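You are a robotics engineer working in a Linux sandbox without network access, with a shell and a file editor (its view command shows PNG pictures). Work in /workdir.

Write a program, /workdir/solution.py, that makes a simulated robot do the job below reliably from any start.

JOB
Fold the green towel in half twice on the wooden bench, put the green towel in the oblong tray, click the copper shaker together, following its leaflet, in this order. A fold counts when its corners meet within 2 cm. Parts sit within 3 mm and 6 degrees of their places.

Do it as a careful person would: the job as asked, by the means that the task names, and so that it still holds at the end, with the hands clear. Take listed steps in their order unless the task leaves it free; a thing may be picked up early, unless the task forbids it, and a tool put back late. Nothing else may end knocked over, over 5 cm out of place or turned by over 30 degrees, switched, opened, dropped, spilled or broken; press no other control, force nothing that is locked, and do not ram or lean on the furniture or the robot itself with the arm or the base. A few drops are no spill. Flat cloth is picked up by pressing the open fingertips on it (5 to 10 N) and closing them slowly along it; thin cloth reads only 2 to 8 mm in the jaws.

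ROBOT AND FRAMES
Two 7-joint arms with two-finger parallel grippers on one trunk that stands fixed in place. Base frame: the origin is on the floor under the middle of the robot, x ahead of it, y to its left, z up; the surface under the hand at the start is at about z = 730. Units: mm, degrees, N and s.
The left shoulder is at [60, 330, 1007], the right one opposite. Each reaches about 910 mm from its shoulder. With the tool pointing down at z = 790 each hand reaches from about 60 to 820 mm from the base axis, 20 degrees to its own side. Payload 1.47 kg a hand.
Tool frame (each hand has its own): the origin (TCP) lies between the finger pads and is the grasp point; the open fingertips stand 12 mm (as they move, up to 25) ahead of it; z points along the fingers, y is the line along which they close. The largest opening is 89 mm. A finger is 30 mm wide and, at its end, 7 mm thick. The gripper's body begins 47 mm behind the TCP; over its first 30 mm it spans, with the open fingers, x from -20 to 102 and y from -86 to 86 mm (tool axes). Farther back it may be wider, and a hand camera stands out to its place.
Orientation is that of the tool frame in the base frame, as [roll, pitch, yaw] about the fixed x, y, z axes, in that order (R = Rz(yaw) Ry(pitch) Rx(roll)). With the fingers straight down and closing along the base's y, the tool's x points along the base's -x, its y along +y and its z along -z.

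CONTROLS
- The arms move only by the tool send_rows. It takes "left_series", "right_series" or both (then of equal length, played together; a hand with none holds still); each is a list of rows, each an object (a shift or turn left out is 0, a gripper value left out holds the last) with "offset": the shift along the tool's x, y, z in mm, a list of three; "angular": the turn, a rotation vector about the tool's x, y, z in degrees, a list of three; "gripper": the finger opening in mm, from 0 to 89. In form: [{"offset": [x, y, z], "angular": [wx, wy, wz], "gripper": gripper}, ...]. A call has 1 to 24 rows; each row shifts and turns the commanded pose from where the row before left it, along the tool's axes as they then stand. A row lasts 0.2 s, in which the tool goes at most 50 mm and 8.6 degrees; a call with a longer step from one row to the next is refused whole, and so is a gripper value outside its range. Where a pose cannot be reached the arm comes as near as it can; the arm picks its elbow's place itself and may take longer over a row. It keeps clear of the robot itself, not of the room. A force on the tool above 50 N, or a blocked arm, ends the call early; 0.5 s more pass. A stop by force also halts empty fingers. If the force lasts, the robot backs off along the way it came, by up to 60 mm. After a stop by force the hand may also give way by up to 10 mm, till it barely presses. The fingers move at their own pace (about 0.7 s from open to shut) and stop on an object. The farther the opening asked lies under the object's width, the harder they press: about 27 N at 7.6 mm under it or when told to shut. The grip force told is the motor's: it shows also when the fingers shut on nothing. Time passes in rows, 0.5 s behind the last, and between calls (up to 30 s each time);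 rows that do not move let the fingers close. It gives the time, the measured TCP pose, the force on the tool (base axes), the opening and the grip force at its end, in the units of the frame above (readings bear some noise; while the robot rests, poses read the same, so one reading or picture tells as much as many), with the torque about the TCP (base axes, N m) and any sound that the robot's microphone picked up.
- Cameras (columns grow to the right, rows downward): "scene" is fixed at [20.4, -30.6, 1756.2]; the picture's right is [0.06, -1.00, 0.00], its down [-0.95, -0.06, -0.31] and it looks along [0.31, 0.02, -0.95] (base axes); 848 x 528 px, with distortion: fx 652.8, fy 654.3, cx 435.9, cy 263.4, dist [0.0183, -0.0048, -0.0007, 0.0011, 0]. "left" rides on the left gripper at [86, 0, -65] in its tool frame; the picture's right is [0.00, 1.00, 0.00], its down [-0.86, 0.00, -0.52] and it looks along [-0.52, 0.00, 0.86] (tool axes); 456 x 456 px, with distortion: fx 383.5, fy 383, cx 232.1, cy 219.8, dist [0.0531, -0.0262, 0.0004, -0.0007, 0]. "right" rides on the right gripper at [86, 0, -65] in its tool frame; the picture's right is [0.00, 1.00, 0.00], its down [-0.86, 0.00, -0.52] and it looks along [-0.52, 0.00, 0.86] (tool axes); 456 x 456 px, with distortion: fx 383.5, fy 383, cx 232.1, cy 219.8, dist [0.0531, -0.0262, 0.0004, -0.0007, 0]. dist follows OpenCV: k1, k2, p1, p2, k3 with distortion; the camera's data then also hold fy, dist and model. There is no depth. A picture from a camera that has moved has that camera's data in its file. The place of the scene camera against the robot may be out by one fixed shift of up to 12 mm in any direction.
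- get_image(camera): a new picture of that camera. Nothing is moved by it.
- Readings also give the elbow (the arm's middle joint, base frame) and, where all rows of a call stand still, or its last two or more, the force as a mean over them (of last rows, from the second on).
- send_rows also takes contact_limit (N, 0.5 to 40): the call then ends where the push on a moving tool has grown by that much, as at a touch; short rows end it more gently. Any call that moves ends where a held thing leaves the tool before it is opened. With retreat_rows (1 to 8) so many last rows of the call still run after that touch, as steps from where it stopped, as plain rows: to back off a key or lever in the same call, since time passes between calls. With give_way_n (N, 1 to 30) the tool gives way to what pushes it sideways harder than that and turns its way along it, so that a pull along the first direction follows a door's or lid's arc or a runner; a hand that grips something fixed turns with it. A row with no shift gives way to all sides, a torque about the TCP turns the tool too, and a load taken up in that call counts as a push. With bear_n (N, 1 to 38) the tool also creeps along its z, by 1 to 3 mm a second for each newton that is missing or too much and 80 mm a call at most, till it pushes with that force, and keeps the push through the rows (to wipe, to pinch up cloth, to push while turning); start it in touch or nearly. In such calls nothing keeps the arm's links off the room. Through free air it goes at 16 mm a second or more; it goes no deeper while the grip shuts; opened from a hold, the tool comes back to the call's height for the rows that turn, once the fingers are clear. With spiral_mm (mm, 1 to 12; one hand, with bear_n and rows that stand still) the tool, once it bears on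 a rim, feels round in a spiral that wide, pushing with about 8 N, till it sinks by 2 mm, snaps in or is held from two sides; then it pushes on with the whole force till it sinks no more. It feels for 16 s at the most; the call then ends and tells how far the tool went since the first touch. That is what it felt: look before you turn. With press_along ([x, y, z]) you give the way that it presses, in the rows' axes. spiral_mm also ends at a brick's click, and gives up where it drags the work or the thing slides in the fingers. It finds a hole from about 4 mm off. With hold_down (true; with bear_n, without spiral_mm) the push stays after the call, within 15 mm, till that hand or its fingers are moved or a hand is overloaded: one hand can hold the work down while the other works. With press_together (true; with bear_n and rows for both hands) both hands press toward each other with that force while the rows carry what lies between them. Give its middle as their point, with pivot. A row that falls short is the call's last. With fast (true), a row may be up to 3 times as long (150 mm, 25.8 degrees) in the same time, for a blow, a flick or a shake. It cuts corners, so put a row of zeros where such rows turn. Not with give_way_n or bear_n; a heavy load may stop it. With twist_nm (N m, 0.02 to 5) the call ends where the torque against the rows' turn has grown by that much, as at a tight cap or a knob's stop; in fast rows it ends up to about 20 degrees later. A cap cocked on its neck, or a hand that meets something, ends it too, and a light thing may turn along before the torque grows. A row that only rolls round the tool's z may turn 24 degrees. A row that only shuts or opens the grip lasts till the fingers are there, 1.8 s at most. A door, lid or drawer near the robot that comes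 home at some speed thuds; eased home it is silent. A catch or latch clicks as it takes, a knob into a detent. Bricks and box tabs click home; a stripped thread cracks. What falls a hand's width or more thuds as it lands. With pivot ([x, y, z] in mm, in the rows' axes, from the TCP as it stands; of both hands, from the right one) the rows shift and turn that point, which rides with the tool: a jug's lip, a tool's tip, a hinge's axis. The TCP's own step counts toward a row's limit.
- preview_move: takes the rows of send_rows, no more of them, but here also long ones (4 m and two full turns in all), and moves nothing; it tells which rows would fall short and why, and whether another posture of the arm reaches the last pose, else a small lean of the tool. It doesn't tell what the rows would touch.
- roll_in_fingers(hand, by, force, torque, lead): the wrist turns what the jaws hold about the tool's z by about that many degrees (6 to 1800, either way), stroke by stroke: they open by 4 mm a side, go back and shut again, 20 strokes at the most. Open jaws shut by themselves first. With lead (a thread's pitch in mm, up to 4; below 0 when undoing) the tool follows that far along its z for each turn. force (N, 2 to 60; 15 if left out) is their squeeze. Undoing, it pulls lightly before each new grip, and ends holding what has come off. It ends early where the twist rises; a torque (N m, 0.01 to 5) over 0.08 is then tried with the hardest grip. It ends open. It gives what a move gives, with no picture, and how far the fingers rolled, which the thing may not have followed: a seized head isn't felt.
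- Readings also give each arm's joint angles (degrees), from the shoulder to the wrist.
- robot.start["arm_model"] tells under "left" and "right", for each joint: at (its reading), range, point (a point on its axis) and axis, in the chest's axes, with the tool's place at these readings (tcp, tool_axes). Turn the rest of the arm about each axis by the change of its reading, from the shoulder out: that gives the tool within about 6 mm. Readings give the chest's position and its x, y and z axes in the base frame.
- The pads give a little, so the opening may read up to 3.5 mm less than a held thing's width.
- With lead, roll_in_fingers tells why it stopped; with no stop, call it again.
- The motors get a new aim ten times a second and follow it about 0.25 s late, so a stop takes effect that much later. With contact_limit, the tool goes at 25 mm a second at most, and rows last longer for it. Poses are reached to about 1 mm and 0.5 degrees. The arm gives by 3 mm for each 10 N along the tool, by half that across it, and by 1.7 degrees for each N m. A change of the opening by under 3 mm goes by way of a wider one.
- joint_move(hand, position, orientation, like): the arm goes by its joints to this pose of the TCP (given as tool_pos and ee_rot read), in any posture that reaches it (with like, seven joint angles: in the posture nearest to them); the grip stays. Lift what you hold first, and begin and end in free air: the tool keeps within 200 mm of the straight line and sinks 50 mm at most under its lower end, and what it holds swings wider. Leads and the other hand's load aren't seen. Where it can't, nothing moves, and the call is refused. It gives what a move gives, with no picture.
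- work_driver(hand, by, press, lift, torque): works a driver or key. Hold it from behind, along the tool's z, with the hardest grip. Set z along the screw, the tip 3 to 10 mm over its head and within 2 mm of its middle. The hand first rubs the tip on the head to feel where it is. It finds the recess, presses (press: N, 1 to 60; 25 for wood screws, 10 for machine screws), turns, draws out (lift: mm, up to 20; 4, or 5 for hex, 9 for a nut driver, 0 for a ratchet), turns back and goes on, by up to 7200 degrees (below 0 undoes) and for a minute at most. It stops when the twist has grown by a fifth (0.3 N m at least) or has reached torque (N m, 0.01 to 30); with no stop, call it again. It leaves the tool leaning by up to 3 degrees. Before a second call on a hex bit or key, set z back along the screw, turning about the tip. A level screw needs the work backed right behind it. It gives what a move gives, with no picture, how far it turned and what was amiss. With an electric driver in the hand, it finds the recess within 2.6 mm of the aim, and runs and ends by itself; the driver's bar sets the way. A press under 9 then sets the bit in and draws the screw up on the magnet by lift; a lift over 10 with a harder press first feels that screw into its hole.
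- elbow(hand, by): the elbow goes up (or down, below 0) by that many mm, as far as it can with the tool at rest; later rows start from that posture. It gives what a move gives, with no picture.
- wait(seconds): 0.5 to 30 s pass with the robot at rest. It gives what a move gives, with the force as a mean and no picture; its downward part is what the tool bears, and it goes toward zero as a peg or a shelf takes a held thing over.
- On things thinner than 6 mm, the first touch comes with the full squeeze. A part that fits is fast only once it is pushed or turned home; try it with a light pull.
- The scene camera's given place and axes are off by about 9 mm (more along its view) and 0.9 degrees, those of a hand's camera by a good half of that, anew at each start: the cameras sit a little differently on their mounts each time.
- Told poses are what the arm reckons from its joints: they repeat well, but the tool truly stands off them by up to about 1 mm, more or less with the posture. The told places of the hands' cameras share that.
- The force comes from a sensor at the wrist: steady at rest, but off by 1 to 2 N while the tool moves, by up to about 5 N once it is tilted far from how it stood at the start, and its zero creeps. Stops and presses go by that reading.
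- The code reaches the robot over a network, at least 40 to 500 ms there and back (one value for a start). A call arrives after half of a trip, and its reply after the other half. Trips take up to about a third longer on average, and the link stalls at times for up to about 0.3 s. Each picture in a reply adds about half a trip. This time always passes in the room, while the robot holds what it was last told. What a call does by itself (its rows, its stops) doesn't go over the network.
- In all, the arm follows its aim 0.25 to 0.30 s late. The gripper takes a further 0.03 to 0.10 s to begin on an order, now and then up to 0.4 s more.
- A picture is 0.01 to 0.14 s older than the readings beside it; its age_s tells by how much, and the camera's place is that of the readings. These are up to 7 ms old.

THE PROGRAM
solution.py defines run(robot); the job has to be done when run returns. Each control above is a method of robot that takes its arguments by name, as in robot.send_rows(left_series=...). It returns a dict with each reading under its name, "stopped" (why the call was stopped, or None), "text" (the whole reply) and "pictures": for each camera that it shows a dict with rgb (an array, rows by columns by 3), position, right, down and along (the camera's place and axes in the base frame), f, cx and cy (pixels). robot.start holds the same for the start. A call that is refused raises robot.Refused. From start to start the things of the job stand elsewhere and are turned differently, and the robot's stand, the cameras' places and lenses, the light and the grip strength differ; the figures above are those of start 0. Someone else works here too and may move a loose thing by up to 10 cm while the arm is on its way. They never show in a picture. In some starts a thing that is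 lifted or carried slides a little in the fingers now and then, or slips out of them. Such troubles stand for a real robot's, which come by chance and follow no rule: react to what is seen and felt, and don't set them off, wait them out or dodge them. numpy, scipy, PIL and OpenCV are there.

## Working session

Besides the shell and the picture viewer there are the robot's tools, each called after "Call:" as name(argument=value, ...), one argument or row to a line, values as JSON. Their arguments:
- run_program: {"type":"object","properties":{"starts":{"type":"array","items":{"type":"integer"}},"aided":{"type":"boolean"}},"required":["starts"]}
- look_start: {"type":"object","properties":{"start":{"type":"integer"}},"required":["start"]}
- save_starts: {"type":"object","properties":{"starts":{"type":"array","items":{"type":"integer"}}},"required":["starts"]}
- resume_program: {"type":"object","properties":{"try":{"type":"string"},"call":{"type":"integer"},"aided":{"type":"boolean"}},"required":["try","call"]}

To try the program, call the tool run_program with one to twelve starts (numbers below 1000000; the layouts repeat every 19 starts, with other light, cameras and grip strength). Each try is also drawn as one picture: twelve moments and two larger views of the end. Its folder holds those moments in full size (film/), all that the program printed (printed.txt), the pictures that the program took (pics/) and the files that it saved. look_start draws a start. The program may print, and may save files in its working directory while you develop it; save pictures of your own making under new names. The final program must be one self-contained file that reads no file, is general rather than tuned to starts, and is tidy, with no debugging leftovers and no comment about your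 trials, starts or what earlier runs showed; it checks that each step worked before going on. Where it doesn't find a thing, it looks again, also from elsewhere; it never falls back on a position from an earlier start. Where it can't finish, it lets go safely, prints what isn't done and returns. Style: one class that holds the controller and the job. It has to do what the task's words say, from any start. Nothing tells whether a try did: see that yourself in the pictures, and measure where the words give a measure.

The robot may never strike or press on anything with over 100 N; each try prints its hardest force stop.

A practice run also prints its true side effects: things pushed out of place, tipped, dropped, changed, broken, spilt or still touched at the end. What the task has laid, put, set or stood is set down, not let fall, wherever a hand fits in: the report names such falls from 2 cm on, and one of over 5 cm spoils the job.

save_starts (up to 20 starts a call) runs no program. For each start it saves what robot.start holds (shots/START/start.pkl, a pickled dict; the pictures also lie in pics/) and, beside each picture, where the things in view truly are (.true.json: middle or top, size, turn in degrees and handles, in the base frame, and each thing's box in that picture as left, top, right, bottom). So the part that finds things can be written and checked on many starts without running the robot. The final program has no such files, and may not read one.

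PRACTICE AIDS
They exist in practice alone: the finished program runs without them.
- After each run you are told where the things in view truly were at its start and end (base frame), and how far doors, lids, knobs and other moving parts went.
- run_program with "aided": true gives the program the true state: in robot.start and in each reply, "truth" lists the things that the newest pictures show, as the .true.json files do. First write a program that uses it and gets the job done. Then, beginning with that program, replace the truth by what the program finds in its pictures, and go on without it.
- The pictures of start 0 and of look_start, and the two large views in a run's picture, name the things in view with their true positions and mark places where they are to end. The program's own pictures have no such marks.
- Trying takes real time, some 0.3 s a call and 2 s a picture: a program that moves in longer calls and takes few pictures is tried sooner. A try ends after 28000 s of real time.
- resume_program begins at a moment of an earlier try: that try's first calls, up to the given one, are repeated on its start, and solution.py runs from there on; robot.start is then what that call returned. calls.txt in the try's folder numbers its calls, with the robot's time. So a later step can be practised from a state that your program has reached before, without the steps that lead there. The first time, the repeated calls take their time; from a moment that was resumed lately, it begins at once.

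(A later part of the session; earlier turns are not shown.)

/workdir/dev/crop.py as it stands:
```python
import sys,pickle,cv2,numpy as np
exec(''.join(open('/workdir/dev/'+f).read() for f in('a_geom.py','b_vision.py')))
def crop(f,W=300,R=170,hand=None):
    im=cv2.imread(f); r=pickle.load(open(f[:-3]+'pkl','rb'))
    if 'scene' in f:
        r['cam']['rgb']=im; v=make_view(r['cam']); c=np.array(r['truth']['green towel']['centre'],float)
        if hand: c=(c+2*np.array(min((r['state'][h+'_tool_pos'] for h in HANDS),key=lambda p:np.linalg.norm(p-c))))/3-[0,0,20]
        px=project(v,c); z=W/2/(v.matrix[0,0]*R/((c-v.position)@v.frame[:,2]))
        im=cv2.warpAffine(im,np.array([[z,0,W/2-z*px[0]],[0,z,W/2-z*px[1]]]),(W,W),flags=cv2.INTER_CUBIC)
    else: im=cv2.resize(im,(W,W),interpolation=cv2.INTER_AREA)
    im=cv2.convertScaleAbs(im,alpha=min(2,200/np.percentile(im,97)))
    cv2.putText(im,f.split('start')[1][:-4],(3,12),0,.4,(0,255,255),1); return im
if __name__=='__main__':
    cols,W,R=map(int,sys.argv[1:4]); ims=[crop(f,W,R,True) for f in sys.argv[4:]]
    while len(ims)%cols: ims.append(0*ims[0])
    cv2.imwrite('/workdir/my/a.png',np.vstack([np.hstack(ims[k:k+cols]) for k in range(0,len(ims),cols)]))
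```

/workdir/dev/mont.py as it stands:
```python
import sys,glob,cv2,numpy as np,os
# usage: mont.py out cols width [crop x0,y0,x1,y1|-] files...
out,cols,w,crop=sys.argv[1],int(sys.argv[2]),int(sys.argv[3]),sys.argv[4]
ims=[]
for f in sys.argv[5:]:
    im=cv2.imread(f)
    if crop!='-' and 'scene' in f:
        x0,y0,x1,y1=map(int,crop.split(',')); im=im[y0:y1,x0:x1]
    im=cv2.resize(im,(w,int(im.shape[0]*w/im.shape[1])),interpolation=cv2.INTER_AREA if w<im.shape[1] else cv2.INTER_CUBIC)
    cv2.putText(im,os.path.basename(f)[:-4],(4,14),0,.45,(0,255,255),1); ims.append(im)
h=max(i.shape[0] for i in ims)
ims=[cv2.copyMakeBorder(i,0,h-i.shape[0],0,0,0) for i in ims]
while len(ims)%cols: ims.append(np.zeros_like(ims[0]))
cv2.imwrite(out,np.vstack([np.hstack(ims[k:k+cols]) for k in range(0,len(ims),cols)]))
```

Call:
run_program(
  starts=[0,2,4,5,6,7,9,16],
  aided=true,
)

```text
start 0: the program ran to its end; ended at 226 s after 104 calls; force stops 0; side effects: none; picture: runs/024_start0/film.png
truly, at the start (base frame, mm): green towel middle [405.0, 29.0, 731.0], its own corners [[563.0, 244.0, 731.0], [262.0, 247.0, 731.0], [254.0, -176.0, 731.0], [554.0, -179.0, 732.0]], 100% lying open; wooden bench top [499.0, -251.0, 730.0], turned 90.0 degrees; tray top [375.0, 375.0, 734.0], turned -90.0 degrees; shaker boot middle [414.0, -257.0, 739.0], turned 8.0 degrees; shaker tin middle [443.0, -345.0, 774.0], turned -84.0 degrees; strainer middle [294.0, -267.0, 737.0], turned 77.0 degrees; shaker dome middle [514.0, -225.0, 751.0], turned 74.0 degrees; shaker cap middle [264.0, -369.0, 739.0], turned -141.0 degrees; brandy middle [562.0, -430.0, 739.0], turned -90.0 degrees; blue box left front ear middle [494.0, -504.0, 731.0], turned to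 -0.0 degrees (shut 90.0, open 0.0); blue box inner wall middle [378.0, -451.0, 731.0], turned to 0.0 degrees (shut 90.0, open 0.0); curacao middle [562.0, -535.0, 739.0], turned -90.0 degrees; blue box wall top middle [378.0, -478.0, 731.0], turned to -0.0 degrees (shut 90.0, open 0.0); blue box front wall middle [378.0, -505.0, 731.0], turned to -0.0 degrees (shut 90.0, open 0.0); blue box left side middle [494.0, -616.0, 731.0], turned to 0.0 degrees (shut 90.0, open 0.0); shaker leaflet middle [702.0, -170.0, 863.0], turned -90.0 degrees
truly, at the end (base frame, mm): green towel middle [370.0, 393.0, 745.0], its own corners [[454.0, 309.0, 737.0], [453.0, 306.0, 735.0], [454.0, 432.0, 740.0], [465.0, 331.0, 745.0]], 21% lying open; wooden bench top [499.0, -251.0, 730.0], turned 90.0 degrees; tray top [375.0, 394.0, 734.0], turned -90.0 degrees; shaker boot middle [414.0, -257.0, 739.0], turned 8.0 degrees; shaker tin middle [443.0, -345.0, 774.0], turned -84.0 degrees; strainer middle [294.0, -267.0, 737.0], turned 77.0 degrees; shaker dome middle [514.0, -225.0, 751.0], turned 74.0 degrees; shaker cap middle [264.0, -369.0, 739.0], turned -141.0 degrees; oblong tray middle [375.0, 394.0, 740.0], turned -90.0 degrees; green shot cup middle [440.0, 580.0, 758.0], turned 90.0 degrees; blue box right front ear middle [263.0, -504.0, 731.0], turned to -0.0 degrees (shut 90.0, open 0.0); blue box wall top middle [378.0, -478.0, 731.0], turned to -0.0 degrees (shut 90.0, open 0.0); blue box inner wall middle [378.0, -451.0, 731.0], turned to 0.0 degrees (shut 90.0, open 0.0); blue box front wall middle [378.0, -505.0, 731.0], turned to -0.0 degrees (shut 90.0, open 0.0); yellow shot cup middle [520.0, 580.0, 758.0], turned 90.0 degrees; blue shot cup middle [440.0,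 655.0, 758.0], turned 90.0 degrees
truly, parts that move: blue box left front ear turns from 90 (shut) to 0 (open) degrees: -0 at the start, -0 to -0 on the way, -0 at the end; blue box inner wall turns from 90 (shut) to 0 (open) degrees: 0 at the start, 0 to 0 on the way, 0 at the end; blue box wall top turns from 90 (shut) to 0 (open) degrees: -0 at the start, -0 to -0 on the way, -0 at the end; blue box front wall turns from 90 (shut) to 0 (open) degrees: -0 at the start, -0 to -0 on the way, -0 at the end; blue box left side turns from 90 (shut) to 0 (open) degrees: 0 at the start, 0 to 0 on the way, 0 at the end; blue box right front ear turns from 90 (shut) to 0 (open) degrees: -0 at the start, -0 to -0 on the way, -0 at the end; blue box right side turns from 90 (shut) to 0 (open) degrees: 0 at the start, 0 to 0 on the way, 0 at the end

start 2: the program ran to its end; ended at 200 s after 94 calls; force stops 0; side effects: none; picture: runs/024_start2/film.png
truly, at the start (base frame, mm): green towel middle [505.0, 29.0, 731.0], its own corners [[663.0, 244.0, 731.0], [362.0, 247.0, 731.0], [354.0, -176.0, 731.0], [654.0, -179.0, 732.0]], 100% lying open; wooden bench top [599.0, -251.0, 730.0], turned 90.0 degrees; shaker boot middle [463.0, -249.0, 739.0], turned -140.0 degrees; shaker tin middle [456.0, -364.0, 774.0], turned 99.0 degrees; strainer middle [349.0, -268.0, 737.0], turned 23.0 degrees; shaker dome middle [591.0, -318.0, 751.0], turned -44.0 degrees; shaker cap middle [616.0, -224.0, 739.0], turned 118.0 degrees; blue box inner wall middle [478.0, -451.0, 731.0], turned to 0.0 degrees (shut 90.0, open 0.0); blue box wall top middle [478.0, -478.0, 731.0], turned to -0.0 degrees (shut 90.0, open 0.0); blue box right front ear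 middle [363.0, -504.0, 731.0], turned to -0.0 degrees (shut 90.0, open 0.0); blue box front wall middle [478.0, -505.0, 731.0], turned to -0.0 degrees (shut 90.0, open 0.0); blue box left front ear middle [594.0, -504.0, 731.0], turned to -0.0 degrees (shut 90.0, open 0.0); blue box right side middle [363.0, -616.0, 731.0], turned to 0.0 degrees (shut 90.0, open 0.0); brandy middle [662.0, -429.0, 739.0], turned -90.0 degrees; blue box middle [478.0, -616.0, 731.0], turned -180.0 degrees
truly, at the end (base frame, mm): green towel middle [500.0, 379.0, 745.0], its own corners [[387.0, 321.0, 736.0], [394.0, 290.0, 735.0], [411.0, 346.0, 742.0], [401.0, 328.0, 741.0]], 27% lying open; wooden bench top [599.0, -251.0, 730.0], turned 90.0 degrees; tray top [499.0, 364.0, 734.0], turned -93.0 degrees; shaker boot middle [463.0, -249.0, 739.0], turned -140.0 degrees; shaker tin middle [456.0, -364.0, 774.0], turned 99.0 degrees; strainer middle [349.0, -268.0, 737.0], turned 23.0 degrees; shaker dome middle [591.0, -318.0, 751.0], turned -44.0 degrees; shaker cap middle [616.0, -224.0, 739.0], turned 118.0 degrees; oblong tray middle [499.0, 364.0, 740.0], turned -93.0 degrees; ring handle middle [455.0, 580.0, 760.0], turned 90.0 degrees; green shot cup middle [540.0, 580.0, 758.0], turned 90.0 degrees; blue box right front ear middle [363.0, -504.0, 731.0], turned to -0.0 degrees (shut 90.0, open 0.0); yellow shot cup middle [620.0, 580.0, 758.0], turned 90.0 degrees; cover ring middle [455.0, 655.0, 736.0], turned 90.0 degrees; blue shot cup middle [540.0, 655.0, 758.0], turned 90.0 degrees; blue box right side middle [363.0, -616.0, 731.0], turned to 0.0 degrees (shut 90.0, open 0.0)
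truly, parts that move: blue box inner wall turns from 90 (shut) to 0 (open) degrees: 0 at the start, 0 to 0 on the way, 0 at the end; blue box wall top turns from 90 (shut) to 0 (open) degrees: -0 at the start, -0 to -0 on the way, -0 at the end; blue box right front ear turns from 90 (shut) to 0 (open) degrees: -0 at the start, -0 to -0 on the way, -0 at the end; blue box front wall turns from 90 (shut) to 0 (open) degrees: -0 at the start, -0 to -0 on the way, -0 at the end; blue box left front ear turns from 90 (shut) to 0 (open) degrees: -0 at the start, -0 to -0 on the way, -0 at the end; blue box right side turns from 90 (shut) to 0 (open) degrees: 0 at the start, 0 to 0 on the way, 0 at the end; blue box back wall turns from 90 (shut) to 0 (open) degrees: -0 at the start, -0 to -0 on the way, -0 at the end

start 4: the program ran to its end; ended at 216 s after 102 calls; force stops 0; side effects: none; picture: runs/024_start4/film.png
truly, at the start (base frame, mm): green towel middle [455.0, 29.0, 731.0], its own corners [[613.0, 244.0, 731.0], [312.0, 247.0, 731.0], [304.0, -176.0, 731.0], [604.0, -179.0, 732.0]], 100% lying open; wooden bench top [549.0, -251.0, 730.0], turned 90.0 degrees; shaker boot middle [462.0, -243.0, 739.0], turned 174.0 degrees; shaker tin middle [525.0, -385.0, 774.0], turned 73.0 degrees; strainer middle [342.0, -294.0, 737.0], turned 156.0 degrees; shaker dome middle [570.0, -266.0, 751.0], turned 119.0 degrees; shaker cap middle [361.0, -215.0, 739.0], turned -96.0 degrees; shaker leaflet middle [737.0, -161.0, 863.0], turned -89.0 degrees; blue box inner wall middle [428.0, -451.0, 731.0], turned to 0.0 degrees (shut 90.0, open 0.0); blue box wall top middle [428.0, -478.0, 731.0], turned to -0.0 degrees (shut 90.0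, open 0.0); blue box front wall middle [428.0, -505.0, 731.0], turned to -0.0 degrees (shut 90.0, open 0.0); blue box left front ear middle [544.0, -504.0, 731.0], turned to -0.0 degrees (shut 90.0, open 0.0); brandy middle [612.0, -430.0, 739.0], turned -90.0 degrees; curacao middle [612.0, -535.0, 739.0], turned -90.0 degrees; blue box right front ear middle [313.0, -504.0, 731.0], turned to -0.0 degrees (shut 90.0, open 0.0); blue box middle [428.0, -616.0, 731.0], turned -180.0 degrees
truly, at the end (base frame, mm): green towel middle [425.0, 378.0, 745.0], its own corners [[532.0, 323.0, 742.0], [511.0, 291.0, 735.0], [505.0, 420.0, 746.0], [528.0, 382.0, 735.0]], 21% lying open; wooden bench top [549.0, -251.0, 730.0], turned 90.0 degrees; tray top [428.0, 384.0, 734.0], turned -93.0 degrees; shaker boot middle [462.0, -243.0, 739.0], turned 174.0 degrees; shaker tin middle [525.0, -385.0, 774.0], turned 73.0 degrees; strainer middle [342.0, -294.0, 737.0], turned 156.0 degrees; shaker dome middle [570.0, -266.0, 751.0], turned 119.0 degrees; shaker cap middle [361.0, -215.0, 739.0], turned -96.0 degrees; oblong tray middle [428.0, 384.0, 740.0], turned -93.0 degrees; ring handle middle [405.0, 580.0, 760.0], turned 90.0 degrees; green shot cup middle [490.0, 580.0, 758.0], turned 90.0 degrees; blue box right front ear middle [313.0, -504.0, 731.0], turned to -0.0 degrees (shut 90.0, open 0.0); yellow shot cup middle [570.0, 580.0, 758.0], turned 90.0 degrees; blue box wall top middle [428.0, -478.0, 731.0], turned to -0.0 degrees (shut 90.0, open 0.0); blue box inner wall middle [428.0, -451.0, 731.0], turned to 0.0 degrees (shut 90.0, open 0.0); blue box front wall middle [428.0, -505.0, 731.0], turned to -0.0 degrees (shut 90.0, open 0.0)
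truly, parts that move: blue box inner wall turns from 90 (shut) to 0 (open) degrees: 0 at the start, 0 to 0 on the way, 0 at the end; blue box wall top turns from 90 (shut) to 0 (open) degrees: -0 at the start, -0 to -0 on the way, -0 at the end; blue box front wall turns from 90 (shut) to 0 (open) degrees: -0 at the start, -0 to -0 on the way, -0 at the end; blue box left front ear turns from 90 (shut) to 0 (open) degrees: -0 at the start, -0 to -0 on the way, -0 at the end; blue box right front ear turns from 90 (shut) to 0 (open) degrees: -0 at the start, -0 to -0 on the way, -0 at the end; blue box left side turns from 90 (shut) to 0 (open) degrees: 0 at the start, 0 to 0 on the way, 0 at the end; blue box right side turns from 90 (shut) to 0 (open) degrees: 0 at the start, 0 to 0 on the way, 0 at the end; blue box right back ear turns from 90 (shut) to 0 (open) degrees: 0 at the start, 0 to 0 on the way, 0 at the end

start 5: the program ran to its end; ended at 215 s after 94 calls; force stops 0; side effects: none; picture: runs/024_start5/film.png
truly, at the start (base frame, mm): green towel middle [517.0, 37.0, 731.0], its own corners [[670.0, 255.0, 731.0], [370.0, 252.0, 731.0], [370.0, -171.0, 731.0], [670.0, -168.0, 732.0]], 100% lying open; wooden bench top [599.0, -251.0, 730.0], turned 90.0 degrees; tray top [504.0, 363.0, 734.0], turned -89.0 degrees; shaker boot middle [503.0, -258.0, 739.0], turned 57.0 degrees; shaker tin middle [540.0, -371.0, 774.0], turned 102.0 degrees; strainer middle [405.0, -259.0, 737.0], turned -152.0 degrees; shaker dome middle [603.0, -280.0, 751.0], turned 75.0 degrees; shaker cap middle [369.0, -358.0, 739.0], turned -136.0 degrees; blue box inner wall middle [478.0, -451.0, 731.0], turned to 0.0 degrees (shut 90.0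, open 0.0); blue box wall top middle [478.0, -478.0, 731.0], turned to -0.0 degrees (shut 90.0, open 0.0); blue box right front ear middle [363.0, -504.0, 731.0], turned to -0.0 degrees (shut 90.0, open 0.0); blue box front wall middle [478.0, -505.0, 731.0], turned to -0.0 degrees (shut 90.0, open 0.0); blue box left front ear middle [594.0, -504.0, 731.0], turned to -0.0 degrees (shut 90.0, open 0.0); blue box right side middle [363.0, -616.0, 731.0], turned to 0.0 degrees (shut 90.0, open 0.0); blue box middle [478.0, -616.0, 731.0], turned -180.0 degrees; brandy middle [662.0, -429.0, 739.0], turned -90.0 degrees
truly, at the end (base frame, mm): green towel middle [504.0, 375.0, 741.0], its own corners [[407.0, 300.0, 740.0], [414.0, 273.0, 735.0], [413.0, 333.0, 743.0], [415.0, 313.0, 740.0]], 28% lying open; wooden bench top [599.0, -251.0, 730.0], turned 90.0 degrees; tray top [504.0, 363.0, 734.0], turned -89.0 degrees; shaker boot middle [503.0, -258.0, 739.0], turned 57.0 degrees; shaker tin middle [540.0, -371.0, 774.0], turned 102.0 degrees; strainer middle [405.0, -259.0, 737.0], turned -152.0 degrees; shaker dome middle [603.0, -280.0, 751.0], turned 75.0 degrees; shaker cap middle [369.0, -358.0, 739.0], turned -136.0 degrees; oblong tray middle [504.0, 363.0, 740.0], turned -89.0 degrees; green shot cup middle [540.0, 580.0, 758.0], turned 90.0 degrees; blue box right front ear middle [363.0, -504.0, 731.0], turned to -0.0 degrees (shut 90.0, open 0.0); yellow shot cup middle [620.0, 580.0, 758.0], turned 90.0 degrees; blue shot cup middle [540.0, 655.0, 758.0], turned 90.0 degrees; blue box right side middle [363.0, -616.0, 731.0], turned to 0.0 degrees (shut 90.0, open 0.0); blue box wall top middle [478.0, -478.0, 731.0], turned to -0.0 degrees (shut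 90.0, open 0.0); blue box inner wall middle [478.0, -451.0, 731.0], turned to 0.0 degrees (shut 90.0, open 0.0)
truly, parts that move: blue box inner wall turns from 90 (shut) to 0 (open) degrees: 0 at the start, 0 to 0 on the way, 0 at the end; blue box wall top turns from 90 (shut) to 0 (open) degrees: -0 at the start, -0 to -0 on the way, -0 at the end; blue box right front ear turns from 90 (shut) to 0 (open) degrees: -0 at the start, -0 to -0 on the way, -0 at the end; blue box front wall turns from 90 (shut) to 0 (open) degrees: -0 at the start, -0 to -0 on the way, -0 at the end; blue box left front ear turns from 90 (shut) to 0 (open) degrees: -0 at the start, -0 to -0 on the way, -0 at the end; blue box right side turns from 90 (shut) to 0 (open) degrees: 0 at the start, 0 to 0 on the way, 0 at the end

start 6: the program ran to its end; ended at 241 s after 102 calls; force stops 0; side effects: none; picture: runs/024_start6/film.png
truly, at the start (base frame, mm): green towel middle [421.0, 38.0, 731.0], its own corners [[579.0, 252.0, 731.0], [279.0, 256.0, 731.0], [270.0, -167.0, 731.0], [569.0, -170.0, 732.0]], 100% lying open; wooden bench top [499.0, -251.0, 730.0], turned 90.0 degrees; tray top [390.0, 373.0, 734.0], turned -92.0 degrees; shaker boot middle [387.0, -353.0, 739.0], turned 180.0 degrees; shaker tin middle [287.0, -370.0, 774.0], turned 55.0 degrees; strainer middle [227.0, -257.0, 737.0], turned 58.0 degrees; shaker dome middle [480.0, -324.0, 751.0], turned -130.0 degrees; shaker cap middle [328.0, -254.0, 739.0], turned 73.0 degrees; blue box inner wall middle [378.0, -451.0, 731.0], turned to 0.0 degrees (shut 90.0, open 0.0); blue box wall top middle [378.0, -478.0, 731.0], turned to -0.0 degrees (shut 90.0, open 0.0); blue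 box front wall middle [378.0, -505.0, 731.0], turned to -0.0 degrees (shut 90.0, open 0.0); blue box right front ear middle [263.0, -504.0, 731.0], turned to -0.0 degrees (shut 90.0, open 0.0); blue box left front ear middle [494.0, -504.0, 731.0], turned to -0.0 degrees (shut 90.0, open 0.0); brandy middle [562.0, -430.0, 739.0], turned -90.0 degrees; blue box middle [378.0, -616.0, 731.0], turned -180.0 degrees; curacao middle [562.0, -535.0, 739.0], turned -90.0 degrees
truly, at the end (base frame, mm): green towel middle [393.0, 391.0, 746.0], its own corners [[473.0, 318.0, 743.0], [472.0, 317.0, 735.0], [489.0, 420.0, 740.0], [501.0, 352.0, 735.0]], 20% lying open; wooden bench top [499.0, -251.0, 730.0], turned 90.0 degrees; tray top [391.0, 404.0, 734.0], turned -92.0 degrees; shaker boot middle [387.0, -353.0, 739.0], turned 180.0 degrees; shaker tin middle [287.0, -370.0, 774.0], turned 55.0 degrees; strainer middle [227.0, -257.0, 737.0], turned 58.0 degrees; shaker dome middle [480.0, -324.0, 751.0], turned -130.0 degrees; shaker cap middle [328.0, -254.0, 739.0], turned 73.0 degrees; oblong tray middle [391.0, 404.0, 740.0], turned -92.0 degrees; green shot cup middle [440.0, 580.0, 758.0], turned 90.0 degrees; blue box right front ear middle [263.0, -504.0, 731.0], turned to -0.0 degrees (shut 90.0, open 0.0); yellow shot cup middle [520.0, 580.0, 758.0], turned 90.0 degrees; blue box wall top middle [378.0, -478.0, 731.0], turned to -0.0 degrees (shut 90.0, open 0.0); blue box inner wall middle [378.0, -451.0, 731.0], turned to 0.0 degrees (shut 90.0, open 0.0); blue box front wall middle [378.0, -505.0, 731.0], turned to -0.0 degrees (shut 90.0, open 0.0); cover ring middle [355.0, 655.0, 736.0], turned 90.0 degrees
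truly, parts that move: blue box inner wall turns from 90 (shut) to 0 (open) degrees: 0 at the start, 0 to 0 on the way, 0 at the end; blue box wall top turns from 90 (shut) to 0 (open) degrees: -0 at the start, -0 to -0 on the way, -0 at the end; blue box front wall turns from 90 (shut) to 0 (open) degrees: -0 at the start, -0 to -0 on the way, -0 at the end; blue box right front ear turns from 90 (shut) to 0 (open) degrees: -0 at the start, -0 to -0 on the way, -0 at the end; blue box left front ear turns from 90 (shut) to 0 (open) degrees: -0 at the start, -0 to -0 on the way, -0 at the end; blue box right side turns from 90 (shut) to 0 (open) degrees: 0 at the start, 0 to 0 on the way, 0 at the end; blue box left side turns from 90 (shut) to 0 (open) degrees: 0 at the start, 0 to 0 on the way, 0 at the end

start 7: the program ran to its end; ended at 212 s after 94 calls; force stops 0; side effects: none; picture: runs/024_start7/film.png
truly, at the start (base frame, mm): green towel middle [520.0, 128.0, 731.0], its own corners [[692.0, 332.0, 731.0], [393.0, 355.0, 731.0], [356.0, -66.0, 731.0], [654.0, -89.0, 732.0]], 100% lying open; wooden bench top [599.0, -151.0, 730.0], turned 90.0 degrees; shaker boot middle [495.0, -143.0, 739.0], turned -98.0 degrees; shaker tin middle [571.0, -295.0, 774.0], turned -179.0 degrees; strainer middle [394.0, -156.0, 737.0], turned -144.0 degrees; shaker dome middle [632.0, -202.0, 751.0], turned 68.0 degrees; shaker cap middle [486.0, -279.0, 739.0], turned -117.0 degrees; blue box inner wall middle [478.0, -351.0, 731.0], turned to 0.0 degrees (shut 90.0, open 0.0); blue box wall top middle [478.0, -378.0, 731.0], turned to -0.0 degrees (shut 90.0, open 0.0); blue box front wall middle [478.0, -405.0, 731.0], turned to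 -0.0 degrees (shut 90.0, open 0.0); blue box right front ear middle [363.0, -404.0, 731.0], turned to -0.0 degrees (shut 90.0, open 0.0); shaker leaflet middle [802.0, -70.0, 863.0], turned -90.0 degrees; blue box left front ear middle [594.0, -404.0, 731.0], turned to -0.0 degrees (shut 90.0, open 0.0); brandy middle [662.0, -329.0, 739.0], turned -90.0 degrees; oblong tray middle [474.0, 460.0, 740.0], turned -91.0 degrees; blue box middle [478.0, -516.0, 731.0], turned -180.0 degrees
truly, at the end (base frame, mm): green towel middle [476.0, 467.0, 740.0], its own corners [[364.0, 415.0, 736.0], [372.0, 390.0, 735.0], [371.0, 423.0, 742.0], [373.0, 417.0, 738.0]], 28% lying open; wooden bench top [599.0, -151.0, 730.0], turned 90.0 degrees; tray top [474.0, 460.0, 734.0], turned -92.0 degrees; shaker boot middle [495.0, -143.0, 739.0], turned -98.0 degrees; shaker tin middle [571.0, -295.0, 774.0], turned -179.0 degrees; strainer middle [394.0, -156.0, 737.0], turned -144.0 degrees; shaker dome middle [632.0, -202.0, 751.0], turned 68.0 degrees; shaker cap middle [486.0, -279.0, 739.0], turned -117.0 degrees; oblong tray middle [474.0, 460.0, 740.0], turned -92.0 degrees; ring handle middle [455.0, 680.0, 760.0], turned 90.0 degrees; green shot cup middle [540.0, 680.0, 758.0], turned 90.0 degrees; blue box right side middle [363.0, -516.0, 731.0], turned to 0.0 degrees (shut 90.0, open 0.0); blue box right front ear middle [363.0, -404.0, 731.0], turned to -0.0 degrees (shut 90.0, open 0.0); yellow shot cup middle [620.0, 680.0, 758.0], turned 90.0 degrees; cover ring middle [455.0, 755.0, 736.0], turned 90.0 degrees; blue box right back ear middle [363.0, -626.0, 731.0], turned to 0.0 degrees (shut 90.0, open 0.0)
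truly, parts that move: blue box inner wall turns from 90 (shut) to 0 (open) degrees: 0 at the start, 0 to 0 on the way, 0 at the end; blue box wall top turns from 90 (shut) to 0 (open) degrees: -0 at the start, -0 to -0 on the way, -0 at the end; blue box front wall turns from 90 (shut) to 0 (open) degrees: -0 at the start, -0 to -0 on the way, -0 at the end; blue box right front ear turns from 90 (shut) to 0 (open) degrees: -0 at the start, -0 to -0 on the way, -0 at the end; blue box left front ear turns from 90 (shut) to 0 (open) degrees: -0 at the start, -0 to -0 on the way, -0 at the end; blue box right side turns from 90 (shut) to 0 (open) degrees: 0 at the start, 0 to 0 on the way, 0 at the end; blue box right back ear turns from 90 (shut) to 0 (open) degrees: 0 at the start, 0 to 0 on the way, 0 at the end; blue box back wall turns from 90 (shut) to 0 (open) degrees: -0 at the start, -0 to -0 on the way, -0 at the end

start 9: the program ran to its end; ended at 211 s after 104 calls; force stops 0; side effects: none; picture: runs/024_start9/film.png
truly, at the start (base frame, mm): green towel middle [534.0, 84.0, 731.0], its own corners [[697.0, 295.0, 731.0], [397.0, 305.0, 731.0], [378.0, -117.0, 731.0], [678.0, -127.0, 732.0]], 100% lying open; wooden bench top [649.0, -201.0, 730.0], turned 90.0 degrees; tray top [559.0, 409.0, 734.0], turned -90.0 degrees; shaker boot middle [574.0, -214.0, 739.0], turned 88.0 degrees; shaker tin middle [545.0, -310.0, 774.0], turned -145.0 degrees; strainer middle [430.0, -239.0, 737.0], turned 93.0 degrees; shaker dome middle [692.0, -240.0, 751.0], turned 143.0 degrees; shaker cap middle [414.0, -318.0, 739.0], turned 138.0 degrees; blue box inner wall middle [528.0, -401.0, 731.0], turned to 0.0 degrees (shut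 90.0, open 0.0); blue box wall top middle [528.0, -428.0, 731.0], turned to -0.0 degrees (shut 90.0, open 0.0); blue box right front ear middle [413.0, -454.0, 731.0], turned to -0.0 degrees (shut 90.0, open 0.0); blue box front wall middle [528.0, -455.0, 731.0], turned to -0.0 degrees (shut 90.0, open 0.0); blue box left front ear middle [644.0, -454.0, 731.0], turned to -0.0 degrees (shut 90.0, open 0.0); brandy middle [712.0, -379.0, 739.0], turned -90.0 degrees; blue box right side middle [413.0, -566.0, 731.0], turned to 0.0 degrees (shut 90.0, open 0.0); blue box middle [528.0, -566.0, 731.0], turned -180.0 degrees
truly, at the end (base frame, mm): green towel middle [555.0, 426.0, 746.0], its own corners [[641.0, 352.0, 738.0], [647.0, 351.0, 735.0], [633.0, 478.0, 743.0], [640.0, 463.0, 740.0]], 20% lying open; wooden bench top [649.0, -201.0, 730.0], turned 90.0 degrees; tray top [559.0, 435.0, 734.0], turned -91.0 degrees; shaker boot middle [574.0, -214.0, 739.0], turned 88.0 degrees; shaker tin middle [545.0, -310.0, 774.0], turned -145.0 degrees; strainer middle [430.0, -239.0, 737.0], turned 93.0 degrees; shaker dome middle [692.0, -240.0, 751.0], turned 143.0 degrees; shaker cap middle [414.0, -318.0, 739.0], turned 138.0 degrees; oblong tray middle [559.0, 435.0, 740.0], turned -91.0 degrees; green shot cup middle [590.0, 630.0, 758.0], turned 90.0 degrees; yellow shot cup middle [670.0, 630.0, 758.0], turned 90.0 degrees; blue box right front ear middle [413.0, -454.0, 731.0], turned to -0.0 degrees (shut 90.0, open 0.0); blue box right side middle [413.0, -566.0, 731.0], turned to 0.0 degrees (shut 90.0, open 0.0); blue shot cup middle [590.0, 705.0, 758.0], turned 90.0 degrees; cover ring middle [505.0, 705.0, 736.0], turned 90.0 degrees; red shot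 cup middle [670.0, 705.0, 758.0], turned 90.0 degrees
truly, parts that move: blue box inner wall turns from 90 (shut) to 0 (open) degrees: 0 at the start, 0 to 0 on the way, 0 at the end; blue box wall top turns from 90 (shut) to 0 (open) degrees: -0 at the start, -0 to -0 on the way, -0 at the end; blue box right front ear turns from 90 (shut) to 0 (open) degrees: -0 at the start, -0 to -0 on the way, -0 at the end; blue box front wall turns from 90 (shut) to 0 (open) degrees: -0 at the start, -0 to -0 on the way, -0 at the end; blue box left front ear turns from 90 (shut) to 0 (open) degrees: -0 at the start, -0 to -0 on the way, -0 at the end; blue box right side turns from 90 (shut) to 0 (open) degrees: 0 at the start, 0 to 0 on the way, 0 at the end; blue box right back ear turns from 90 (shut) to 0 (open) degrees: 0 at the start, 0 to 0 on the way, 0 at the end; blue box back wall turns from 90 (shut) to 0 (open) degrees: -0 at the start, -0 to -0 on the way, -0 at the end

start 16: the program ran to its end; ended at 218 s after 93 calls; force stops 0; side effects: none; picture: runs/024_start16/film.png
truly, at the start (base frame, mm): green towel middle [505.0, 129.0, 731.0], its own corners [[662.0, 344.0, 731.0], [362.0, 347.0, 731.0], [354.0, -76.0, 731.0], [654.0, -79.0, 732.0]], 100% lying open; wooden bench top [599.0, -151.0, 730.0], turned 90.0 degrees; shaker boot middle [472.0, -175.0, 739.0], turned 39.0 degrees; shaker tin middle [456.0, -278.0, 774.0], turned 164.0 degrees; strainer middle [360.0, -131.0, 737.0], turned -27.0 degrees; shaker dome middle [626.0, -163.0, 751.0], turned 150.0 degrees; shaker cap middle [634.0, -247.0, 739.0], turned -128.0 degrees; brandy middle [662.0, -329.0, 739.0], turned -90.0 degrees; blue box left front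 ear middle [594.0, -404.0, 731.0], turned to -0.0 degrees (shut 90.0, open 0.0); blue box inner wall middle [478.0, -351.0, 731.0], turned to 0.0 degrees (shut 90.0, open 0.0); blue box wall top middle [478.0, -378.0, 731.0], turned to -0.0 degrees (shut 90.0, open 0.0); curacao middle [662.0, -434.0, 739.0], turned -90.0 degrees; blue box front wall middle [478.0, -405.0, 731.0], turned to -0.0 degrees (shut 90.0, open 0.0); shaker leaflet middle [799.0, -35.0, 863.0], turned -90.0 degrees; blue box left side middle [594.0, -516.0, 731.0], turned to 0.0 degrees (shut 90.0, open 0.0); blue box right front ear middle [363.0, -404.0, 731.0], turned to -0.0 degrees (shut 90.0, open 0.0)
truly, at the end (base frame, mm): green towel middle [551.0, 463.0, 746.0], its own corners [[444.0, 396.0, 741.0], [449.0, 370.0, 735.0], [466.0, 426.0, 740.0], [455.0, 414.0, 739.0]], 27% lying open; wooden bench top [599.0, -151.0, 730.0], turned 90.0 degrees; tray top [550.0, 452.0, 734.0], turned -90.0 degrees; shaker boot middle [472.0, -175.0, 739.0], turned 39.0 degrees; shaker tin middle [456.0, -278.0, 774.0], turned 164.0 degrees; strainer middle [360.0, -131.0, 737.0], turned -27.0 degrees; shaker dome middle [626.0, -163.0, 751.0], turned 150.0 degrees; shaker cap middle [634.0, -247.0, 739.0], turned -128.0 degrees; oblong tray middle [550.0, 452.0, 740.0], turned -90.0 degrees; yellow shot cup middle [620.0, 680.0, 758.0], turned 90.0 degrees; blue box right side middle [363.0, -516.0, 731.0], turned to 0.0 degrees (shut 90.0, open 0.0); blue box right front ear middle [363.0, -404.0, 731.0], turned to -0.0 degrees (shut 90.0, open 0.0); blue box right back ear middle [363.0, -626.0, 731.0], turned to 0.0 degrees (shut 90.0, open 0.0); blue box middle [478.0, -516.0, 731.0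], turned -180.0 degrees; blue box front wall middle [478.0, -405.0, 731.0], turned to -0.0 degrees (shut 90.0, open 0.0); red shot cup middle [620.0, 755.0, 758.0], turned 90.0 degrees
truly, parts that move: blue box left front ear turns from 90 (shut) to 0 (open) degrees: -0 at the start, -0 to -0 on the way, -0 at the end; blue box inner wall turns from 90 (shut) to 0 (open) degrees: 0 at the start, 0 to 0 on the way, 0 at the end; blue box wall top turns from 90 (shut) to 0 (open) degrees: -0 at the start, -0 to -0 on the way, -0 at the end; blue box front wall turns from 90 (shut) to 0 (open) degrees: -0 at the start, -0 to -0 on the way, -0 at the end; blue box left side turns from 90 (shut) to 0 (open) degrees: 0 at the start, 0 to 0 on the way, 0 at the end; blue box right front ear turns from 90 (shut) to 0 (open) degrees: -0 at the start, -0 to -0 on the way, -0 at the end; blue box right side turns from 90 (shut) to 0 (open) degrees: 0 at the start, 0 to 0 on the way, 0 at the end; blue box right back ear turns from 90 (shut) to 0 (open) degrees: 0 at the start, 0 to 0 on the way, 0 at the end
```

```bash
cd /workdir; cat > dev/tw.sh <<'E'
#!/bin/bash
# tw.sh RUN regex
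cd /workdir; for d in runs/$1_*; do head -1 $d/log.txt | tr -d "' "; grep -E "^  towel ($2)" $d/log.txt | sed -E 's/, /,/g; s/  towel / /; s/ open [0-9.]+//; s/FL-NL |NR-NL |FR-NR |NL //g; s/top/z/; s/span/s/' | cut -c1-130; done
E
chmod +x dev/tw.sh; dev/tw.sh 024 'FOLD|opened|spread|ROT |pinched3|TRAY'; grep PIC runs/024_start0/log.txt | cut -d' ' -f1,3 | tr '\n' ';'; python3 dev/mont.py my/a.png 6 260 - runs/024_start{0,2,4,5,6,7,9,16}/p0{12,13,14}_*.png
```

```text
0{}
 opened [257,246,731] [7,0,11] [-6,-423,0] [7,9,9] z 747 s 423 423
 FOLD1 [259,247,731] [4,0,6] [-12,-422,0] [6,7,2] z 747 s 422 422
 opened [258,239,731] [3,-1,2] [-1,-19,15] [8,14,-2] z 760 s 24 19
 spread [258,236,731] [2,0,2] [-2,-15,7] [7,12,0] z 760 s 17 16
 spread [258,236,731] [3,-1,2] [-2,-15,6] [7,12,0] z 760 s 16 15
 FOLD2 [259,237,731] [2,-1,2] [-2,-12,6] [7,9,0] z 757 s 14 12
 ROT [446,-22,731] [-3,0,2] [1,13,6] [-6,-10,0] z 756 s 14 14
 pinched3 w7.6 [449,-24,731] [-2,1,2] [1,13,6] [-6,-10,0] z 773 s 14 13
 opened [449,298,742] [1,6,-2] [3,25,-1] [-5,-10,1] z 775 s 25 25
 TRAY [452,307,735] [0,11,1] [2,31,7] [-5,-11,-2] z 772 s 32 31
16{T:A,in2:50,H2:80,lift:60}
 opened [353,348,731] [9,1,12] [-8,-423,0] [8,9,9] z 751 s 425 424
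 FOLD1 [355,347,731] [5,1,7] [-11,-421,0] [7,7,4] z 749 s 422 422
 opened [356,352,731] [3,1,3] [-5,-20,13] [8,8,-5] z 763 s 25 22
 spread [356,350,731] [3,1,2] [-6,-19,9] [7,7,-1] z 763 s 23 22
 spread [356,350,731] [4,2,2] [-6,-18,9] [7,7,-1] z 763 s 23 22
 FOLD2 [356,350,731] [4,1,2] [-5,-18,10] [7,6,-2] z 754 s 22 21
 ROT [444,91,731] [-1,4,2] [19,-4,10] [-7,6,-2] z 754 s 23 22
 pinched3 w7.2 [443,101,731] [-1,2,3] [18,-11,8] [-6,8,-1] z 776 s 24 23
 opened [448,368,735] [-5,14,1] [9,13,10] [-3,0,-3] z 780 s 19 16
 TRAY [449,370,735] [-5,26,6] [17,56,5] [-11,-12,-1] z 783 s 59 59
2{T:A,lift:60,in2:60}
 opened [354,247,731] [7,-1,10] [-10,-423,0] [6,10,10] z 747 s 423 423
 FOLD1 [355,247,731] [5,0,4] [-11,-422,0] [4,10,5] z 747 s 422 422
 opened [355,256,731] [5,0,2] [-1,-22,15] [5,9,-6] z 758 s 27 23
 spread [357,256,731] [5,0,2] [-2,-19,10] [5,6,-2] z 758 s 22 20
 spread [357,255,731] [5,0,2] [-2,-19,9] [5,6,-1] z 758 s 21 20
 FOLD2 [357,256,731] [5,0,2] [-5,-17,9] [6,4,-1] z 753 s 21 20
 ROT [375,7,731] [0,5,2] [18,-5,9] [-4,5,-1] z 753 s 22 21
 pinched3 w8.8 [371,23,731] [1,3,1] [17,-13,8] [-4,7,0] z 773 s 24 23
 opened [392,289,735] [-6,18,0] [11,9,10] [-3,5,-1] z 776 s 22 19
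 TRAY [394,290,735] [-7,31,1] [17,56,7] [-10,-18,-1] z 781 s 59 59
4{tS:4,H2:70,H1:60}
 opened [304,247,731] [7,2,12] [-8,-423,0] [5,9,10] z 747 s 425 425
 FOLD1 [304,245,731] [4,3,7] [-7,-420,0] [4,8,6] z 746 s 423 423
 opened [303,253,731] [4,3,2] [-1,-18,16] [3,8,-7] z 756 s 26 22
 spread [303,252,731] [4,3,2] [-2,-15,10] [3,5,-3] z 756 s 21 19
 spread [303,251,731] [4,3,1] [-2,-14,9] [3,4,-3] z 756 s 20 18
 FOLD2 [304,251,731] [4,3,1] [-3,-15,9] [4,5,-3] z 755 s 21 19
 ROT [477,-39,731] [-3,-3,1] [4,15,8] [-4,-5,-2] z 754 s 21 19
 pinched3 w8.5 [475,-45,731] [-4,-3,1] [5,15,8] [-4,-5,-2] z 770 s 21 20
 opened [508,286,735] [1,7,1] [7,29,7] [-3,-8,-2] z 772 s 31 30
 TRAY [510,291,735] [2,8,1] [8,38,6] [-3,-12,1] z 775 s 39 39
5{T:A,tS:0,p2:0.65,H2:145,lift:70}
 opened [364,253,731] [10,1,12] [-5,-423,0] [9,7,6] z 750 s 424 424
 FOLD1 [361,252,731] [7,1,3] [-9,-420,0] [7,7,2] z 747 s 421 421
 opened [364,255,731] [6,1,1] [-2,-16,12] [8,6,-3] z 759 s 22 19
 spread [364,260,731] [7,1,1] [-1,-12,9] [8,5,-1] z 758 s 17 15
 spread [364,260,731] [7,1,1] [-2,-5,8] [9,2,-1] z 757 s 13 11
 FOLD2 [364,262,731] [7,-1,1] [2,-2,21] [2,-3,-5] z 756 s 21 7
 ROT [406,0,731] [-1,5,1] [7,2,7] [2,2,-3] z 756 s 11 10
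 pinched3 w7.1 [414,-12,731] [-2,6,1] [11,0,8] [-1,3,-2] z 779 s 16 14
 opened [413,266,739] [1,17,-2] [10,19,5] [2,1,-4] z 776 s 23 23
 TRAY [414,273,735] [-7,27,5] [-1,60,8] [2,-20,-3] z 761 s 61 60
6{in2:60,in1:45,D3:56}
 opened [273,247,731] [25,-6,23] [-17,-415,0] [-5,17,7] z 754 s 415 415
 FOLD1 [276,247,731] [6,4,5] [-19,-419,0] [-9,15,26] z 761 s 424 424
 opened [276,245,731] [6,3,3] [16,-34,35] [-8,29,-30] z 779 s 51 38
 spread [275,245,731] [6,4,3] [7,-12,18] [-13,9,-9] z 777 s 23 16
 spread [275,243,731] [6,5,3] [5,-8,14] [-12,5,-5] z 777 s 17 15
 FOLD2 [276,241,731] [6,4,3] [-2,-4,13] [-3,-1,-4] z 763 s 15 14
 ROT [449,-33,731] [-6,-4,3] [2,5,13] [3,0,-4] z 754 s 16 14
 pinched3 w10.1 [451,-39,731] [-6,-4,3] [2,5,13] [4,0,-4] z 772 s 16 15
 opened [470,316,735] [-4,-4,3] [5,9,11] [0,0,-2] z 774 s 18 16
 TRAY [471,317,735] [-5,-5,3] [5,14,10] [0,-5,0] z 774 s 23 21
7{T:A,tS:4,D2:38,in1:45,lift:50,D3:56}
 opened [382,356,731] [10,2,11] [-37,-420,0] [10,8,11] z 750 s 425 425
 FOLD1 [384,356,731] [7,3,6] [-37,-420,0] [7,7,6] z 748 s 425 425
 opened [383,356,731] [7,2,2] [0,-12,15] [5,5,-4] z 757 s 20 16
 spread [381,353,731] [7,3,2] [1,-9,8] [4,3,-2] z 757 s 15 13
 spread [382,352,731] [6,3,1] [-1,-9,8] [5,4,-3] z 757 s 16 14
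 FOLD2 [383,352,731] [7,3,1] [0,-9,8] [4,3,-3] z 756 s 16 14
 ROT [362,102,731] [-3,6,1] [10,1,8] [-4,4,-3] z 756 s 16 14
 pinched3 w8.8 [368,102,731] [-3,5,1] [10,-4,7] [-4,4,-2] z 785 s 17 16
 opened [371,386,735] [-4,18,0] [8,16,7] [-4,2,-3] z 780 s 19 18
 TRAY [372,390,735] [-8,25,1] [-1,33,7] [2,-6,-4] z 759 s 34 33
9{D2:52,D1:44,lift:40}
 opened [384,290,731] [19,7,9] [-36,-421,0] [-8,26,-1] z 747 s 432 432
 FOLD1 [385,289,731] [17,8,5] [-36,-420,0] [-9,26,0] z 747 s 431 431
 opened [385,286,731] [17,7,1] [12,-38,37] [2,21,-34] z 780 s 58 45
 spread [389,299,731] [18,7,1] [0,-14,9] [-1,6,-4] z 760 s 29 28
 spread [388,297,731] [18,7,1] [0,-13,6] [-2,5,-1] z 760 s 27 27
 FOLD2 [391,298,731] [15,8,1] [-7,-12,5] [0,4,-1] z 754 s 30 30
 ROT [625,15,731] [-15,-9,1] [6,14,5] [0,-4,-1] z 753 s 31 31
 pinched3 w11.2 [632,14,731] [-15,-9,1] [7,14,5] [-1,-4,-1] z 774 s 32 32
 opened [645,350,735] [-12,-6,1] [4,21,5] [0,-6,0] z 775 s 32 31
 TRAY [646,351,735] [-11,-6,2] [5,28,5] [0,-11,0] z 785 s 38 38
#4 p001_scene;#6 p002_left;#8 p003_left;#10 p004_left;#13 p005_right;#15 p006_right;#17 p007_right;#18 p008_right;#25 p009_left;#26 p010_right;#37 p011_left;#44 p012_left;#47 p013_left;#63 p014_left;#66 p015_left;#77 p016_left;#83 p017_scene;#94 p018_left;#104 p019_left;
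```

View /workdir/my/a.png

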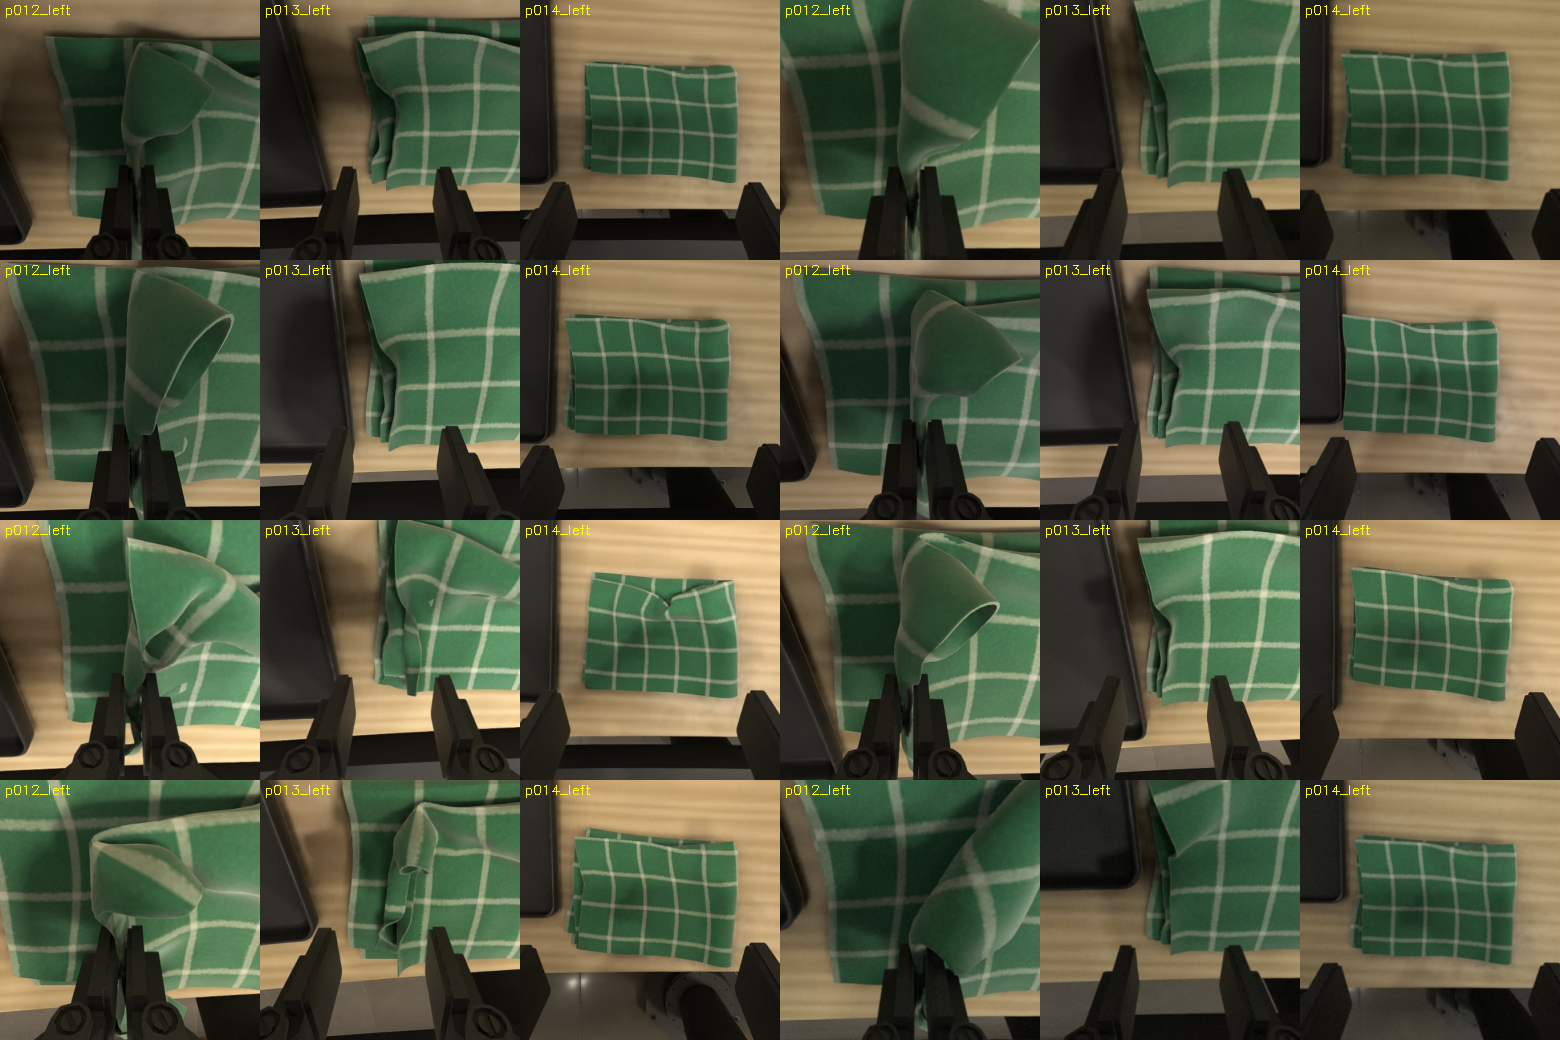

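```bash
cd /workdir; dev/tw.sh 024 'rim|down|tray' | grep -v "s 4[0-9][0-9]\|s 3[0-9][0-9]" | awk '/^[0-9]/{print;n=0;next} {n++; if(n>1)print}' ; python3 dev/crop.py 6 260 200 runs/024_start{0,4,6,9,2,5,7,16}/p0{16,17,18}_*.png
```

```text
0{}
 rim w5.6 [451,163,731] [-3,1,2] [-1,18,7] [-4,-11,0] z 814 s 19 18
 down [449,279,742] [1,7,-2] [3,26,-1] [-4,-10,1] z 783 s 26 26
 tray [375.0,394.0,734.0] [375. 375.] -90.0 -90.0
 tray [375.0,394.0,734.0] -90.0
16{T:A,in2:50,H2:80,lift:60}
 rim w6.4 [439,308,731] [-2,8,1] [16,-4,4] [-6,7,0] z 826 s 22 22
 down [448,368,735] [-5,15,1] [11,9,11] [-4,5,-3] z 785 s 20 17
 tray [550.0,452.0,734.0] [550. 452.] -90.0 -90.0
2{T:A,lift:60,in2:60}
 rim w8.4 [380,228,731] [-3,11,1] [13,-3,3] [-3,6,2] z 823 s 21 21
 down [391,286,735] [-5,18,0] [12,9,10] [-3,5,-1] z 781 s 22 19
 tray [499.0,364.0,734.0] [499. 364.] -93.0 -93.0
4{tS:4,H2:70,H1:60}
 rim w7.5 [501,149,731] [-3,-4,1] [2,15,8] [-3,-5,-2] z 815 s 21 20
 down [508,263,735] [1,7,1] [6,29,7] [-3,-8,-2] z 781 s 30 30
 tray [428.0,384.0,734.0] [427. 360.] -93.0 -93.0
 tray [428.0,384.0,734.0] -93.0
5{T:A,tS:0,p2:0.65,H2:145,lift:70}
 rim w4.4 [406,207,731] [-1,15,2] [11,13,4] [0,2,-1] z 838 s 19 19
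 down [412,266,740] [2,17,-3] [15,20,3] [-1,0,-2] z 788 s 25 25
 tray [504.0,363.0,734.0] [504. 363.] -89.0 -89.0
6{in2:60,in1:45,D3:56}
 rim w8.6 [459,150,731] [-5,-4,3] [1,9,12] [4,-3,-3] z 809 s 17 14
 down [466,278,735] [-5,-4,6] [3,14,10] [2,-4,0] z 778 s 20 20
 tray [391.0,404.0,734.0] [390. 373.] -92.0 -92.0
 tray [391.0,404.0,734.0] -92.0
7{T:A,tS:4,D2:38,in1:45,lift:50,D3:56}
 rim w4.0 [366,311,731] [-4,9,1] [8,0,5] [-2,6,-2] z 825 s 16 15
 down [371,386,735] [-3,16,1] [9,12,7] [-3,4,-3] z 795 s 18 17
 tray [474.0,460.0,734.0] [474. 460.] -92.0 -91.0
9{D2:52,D1:44,lift:40}
 rim w10.8 [644,196,731] [-14,-11,1] [4,16,6] [-1,-4,0] z 803 s 33 32
 down [645,325,735] [-12,-6,1] [4,21,5] [0,-6,-1] z 785 s 32 31
 tray [559.0,435.0,734.0] [559. 409.] -91.0 -90.0
 tray [559.0,435.0,734.0] -91.0
```

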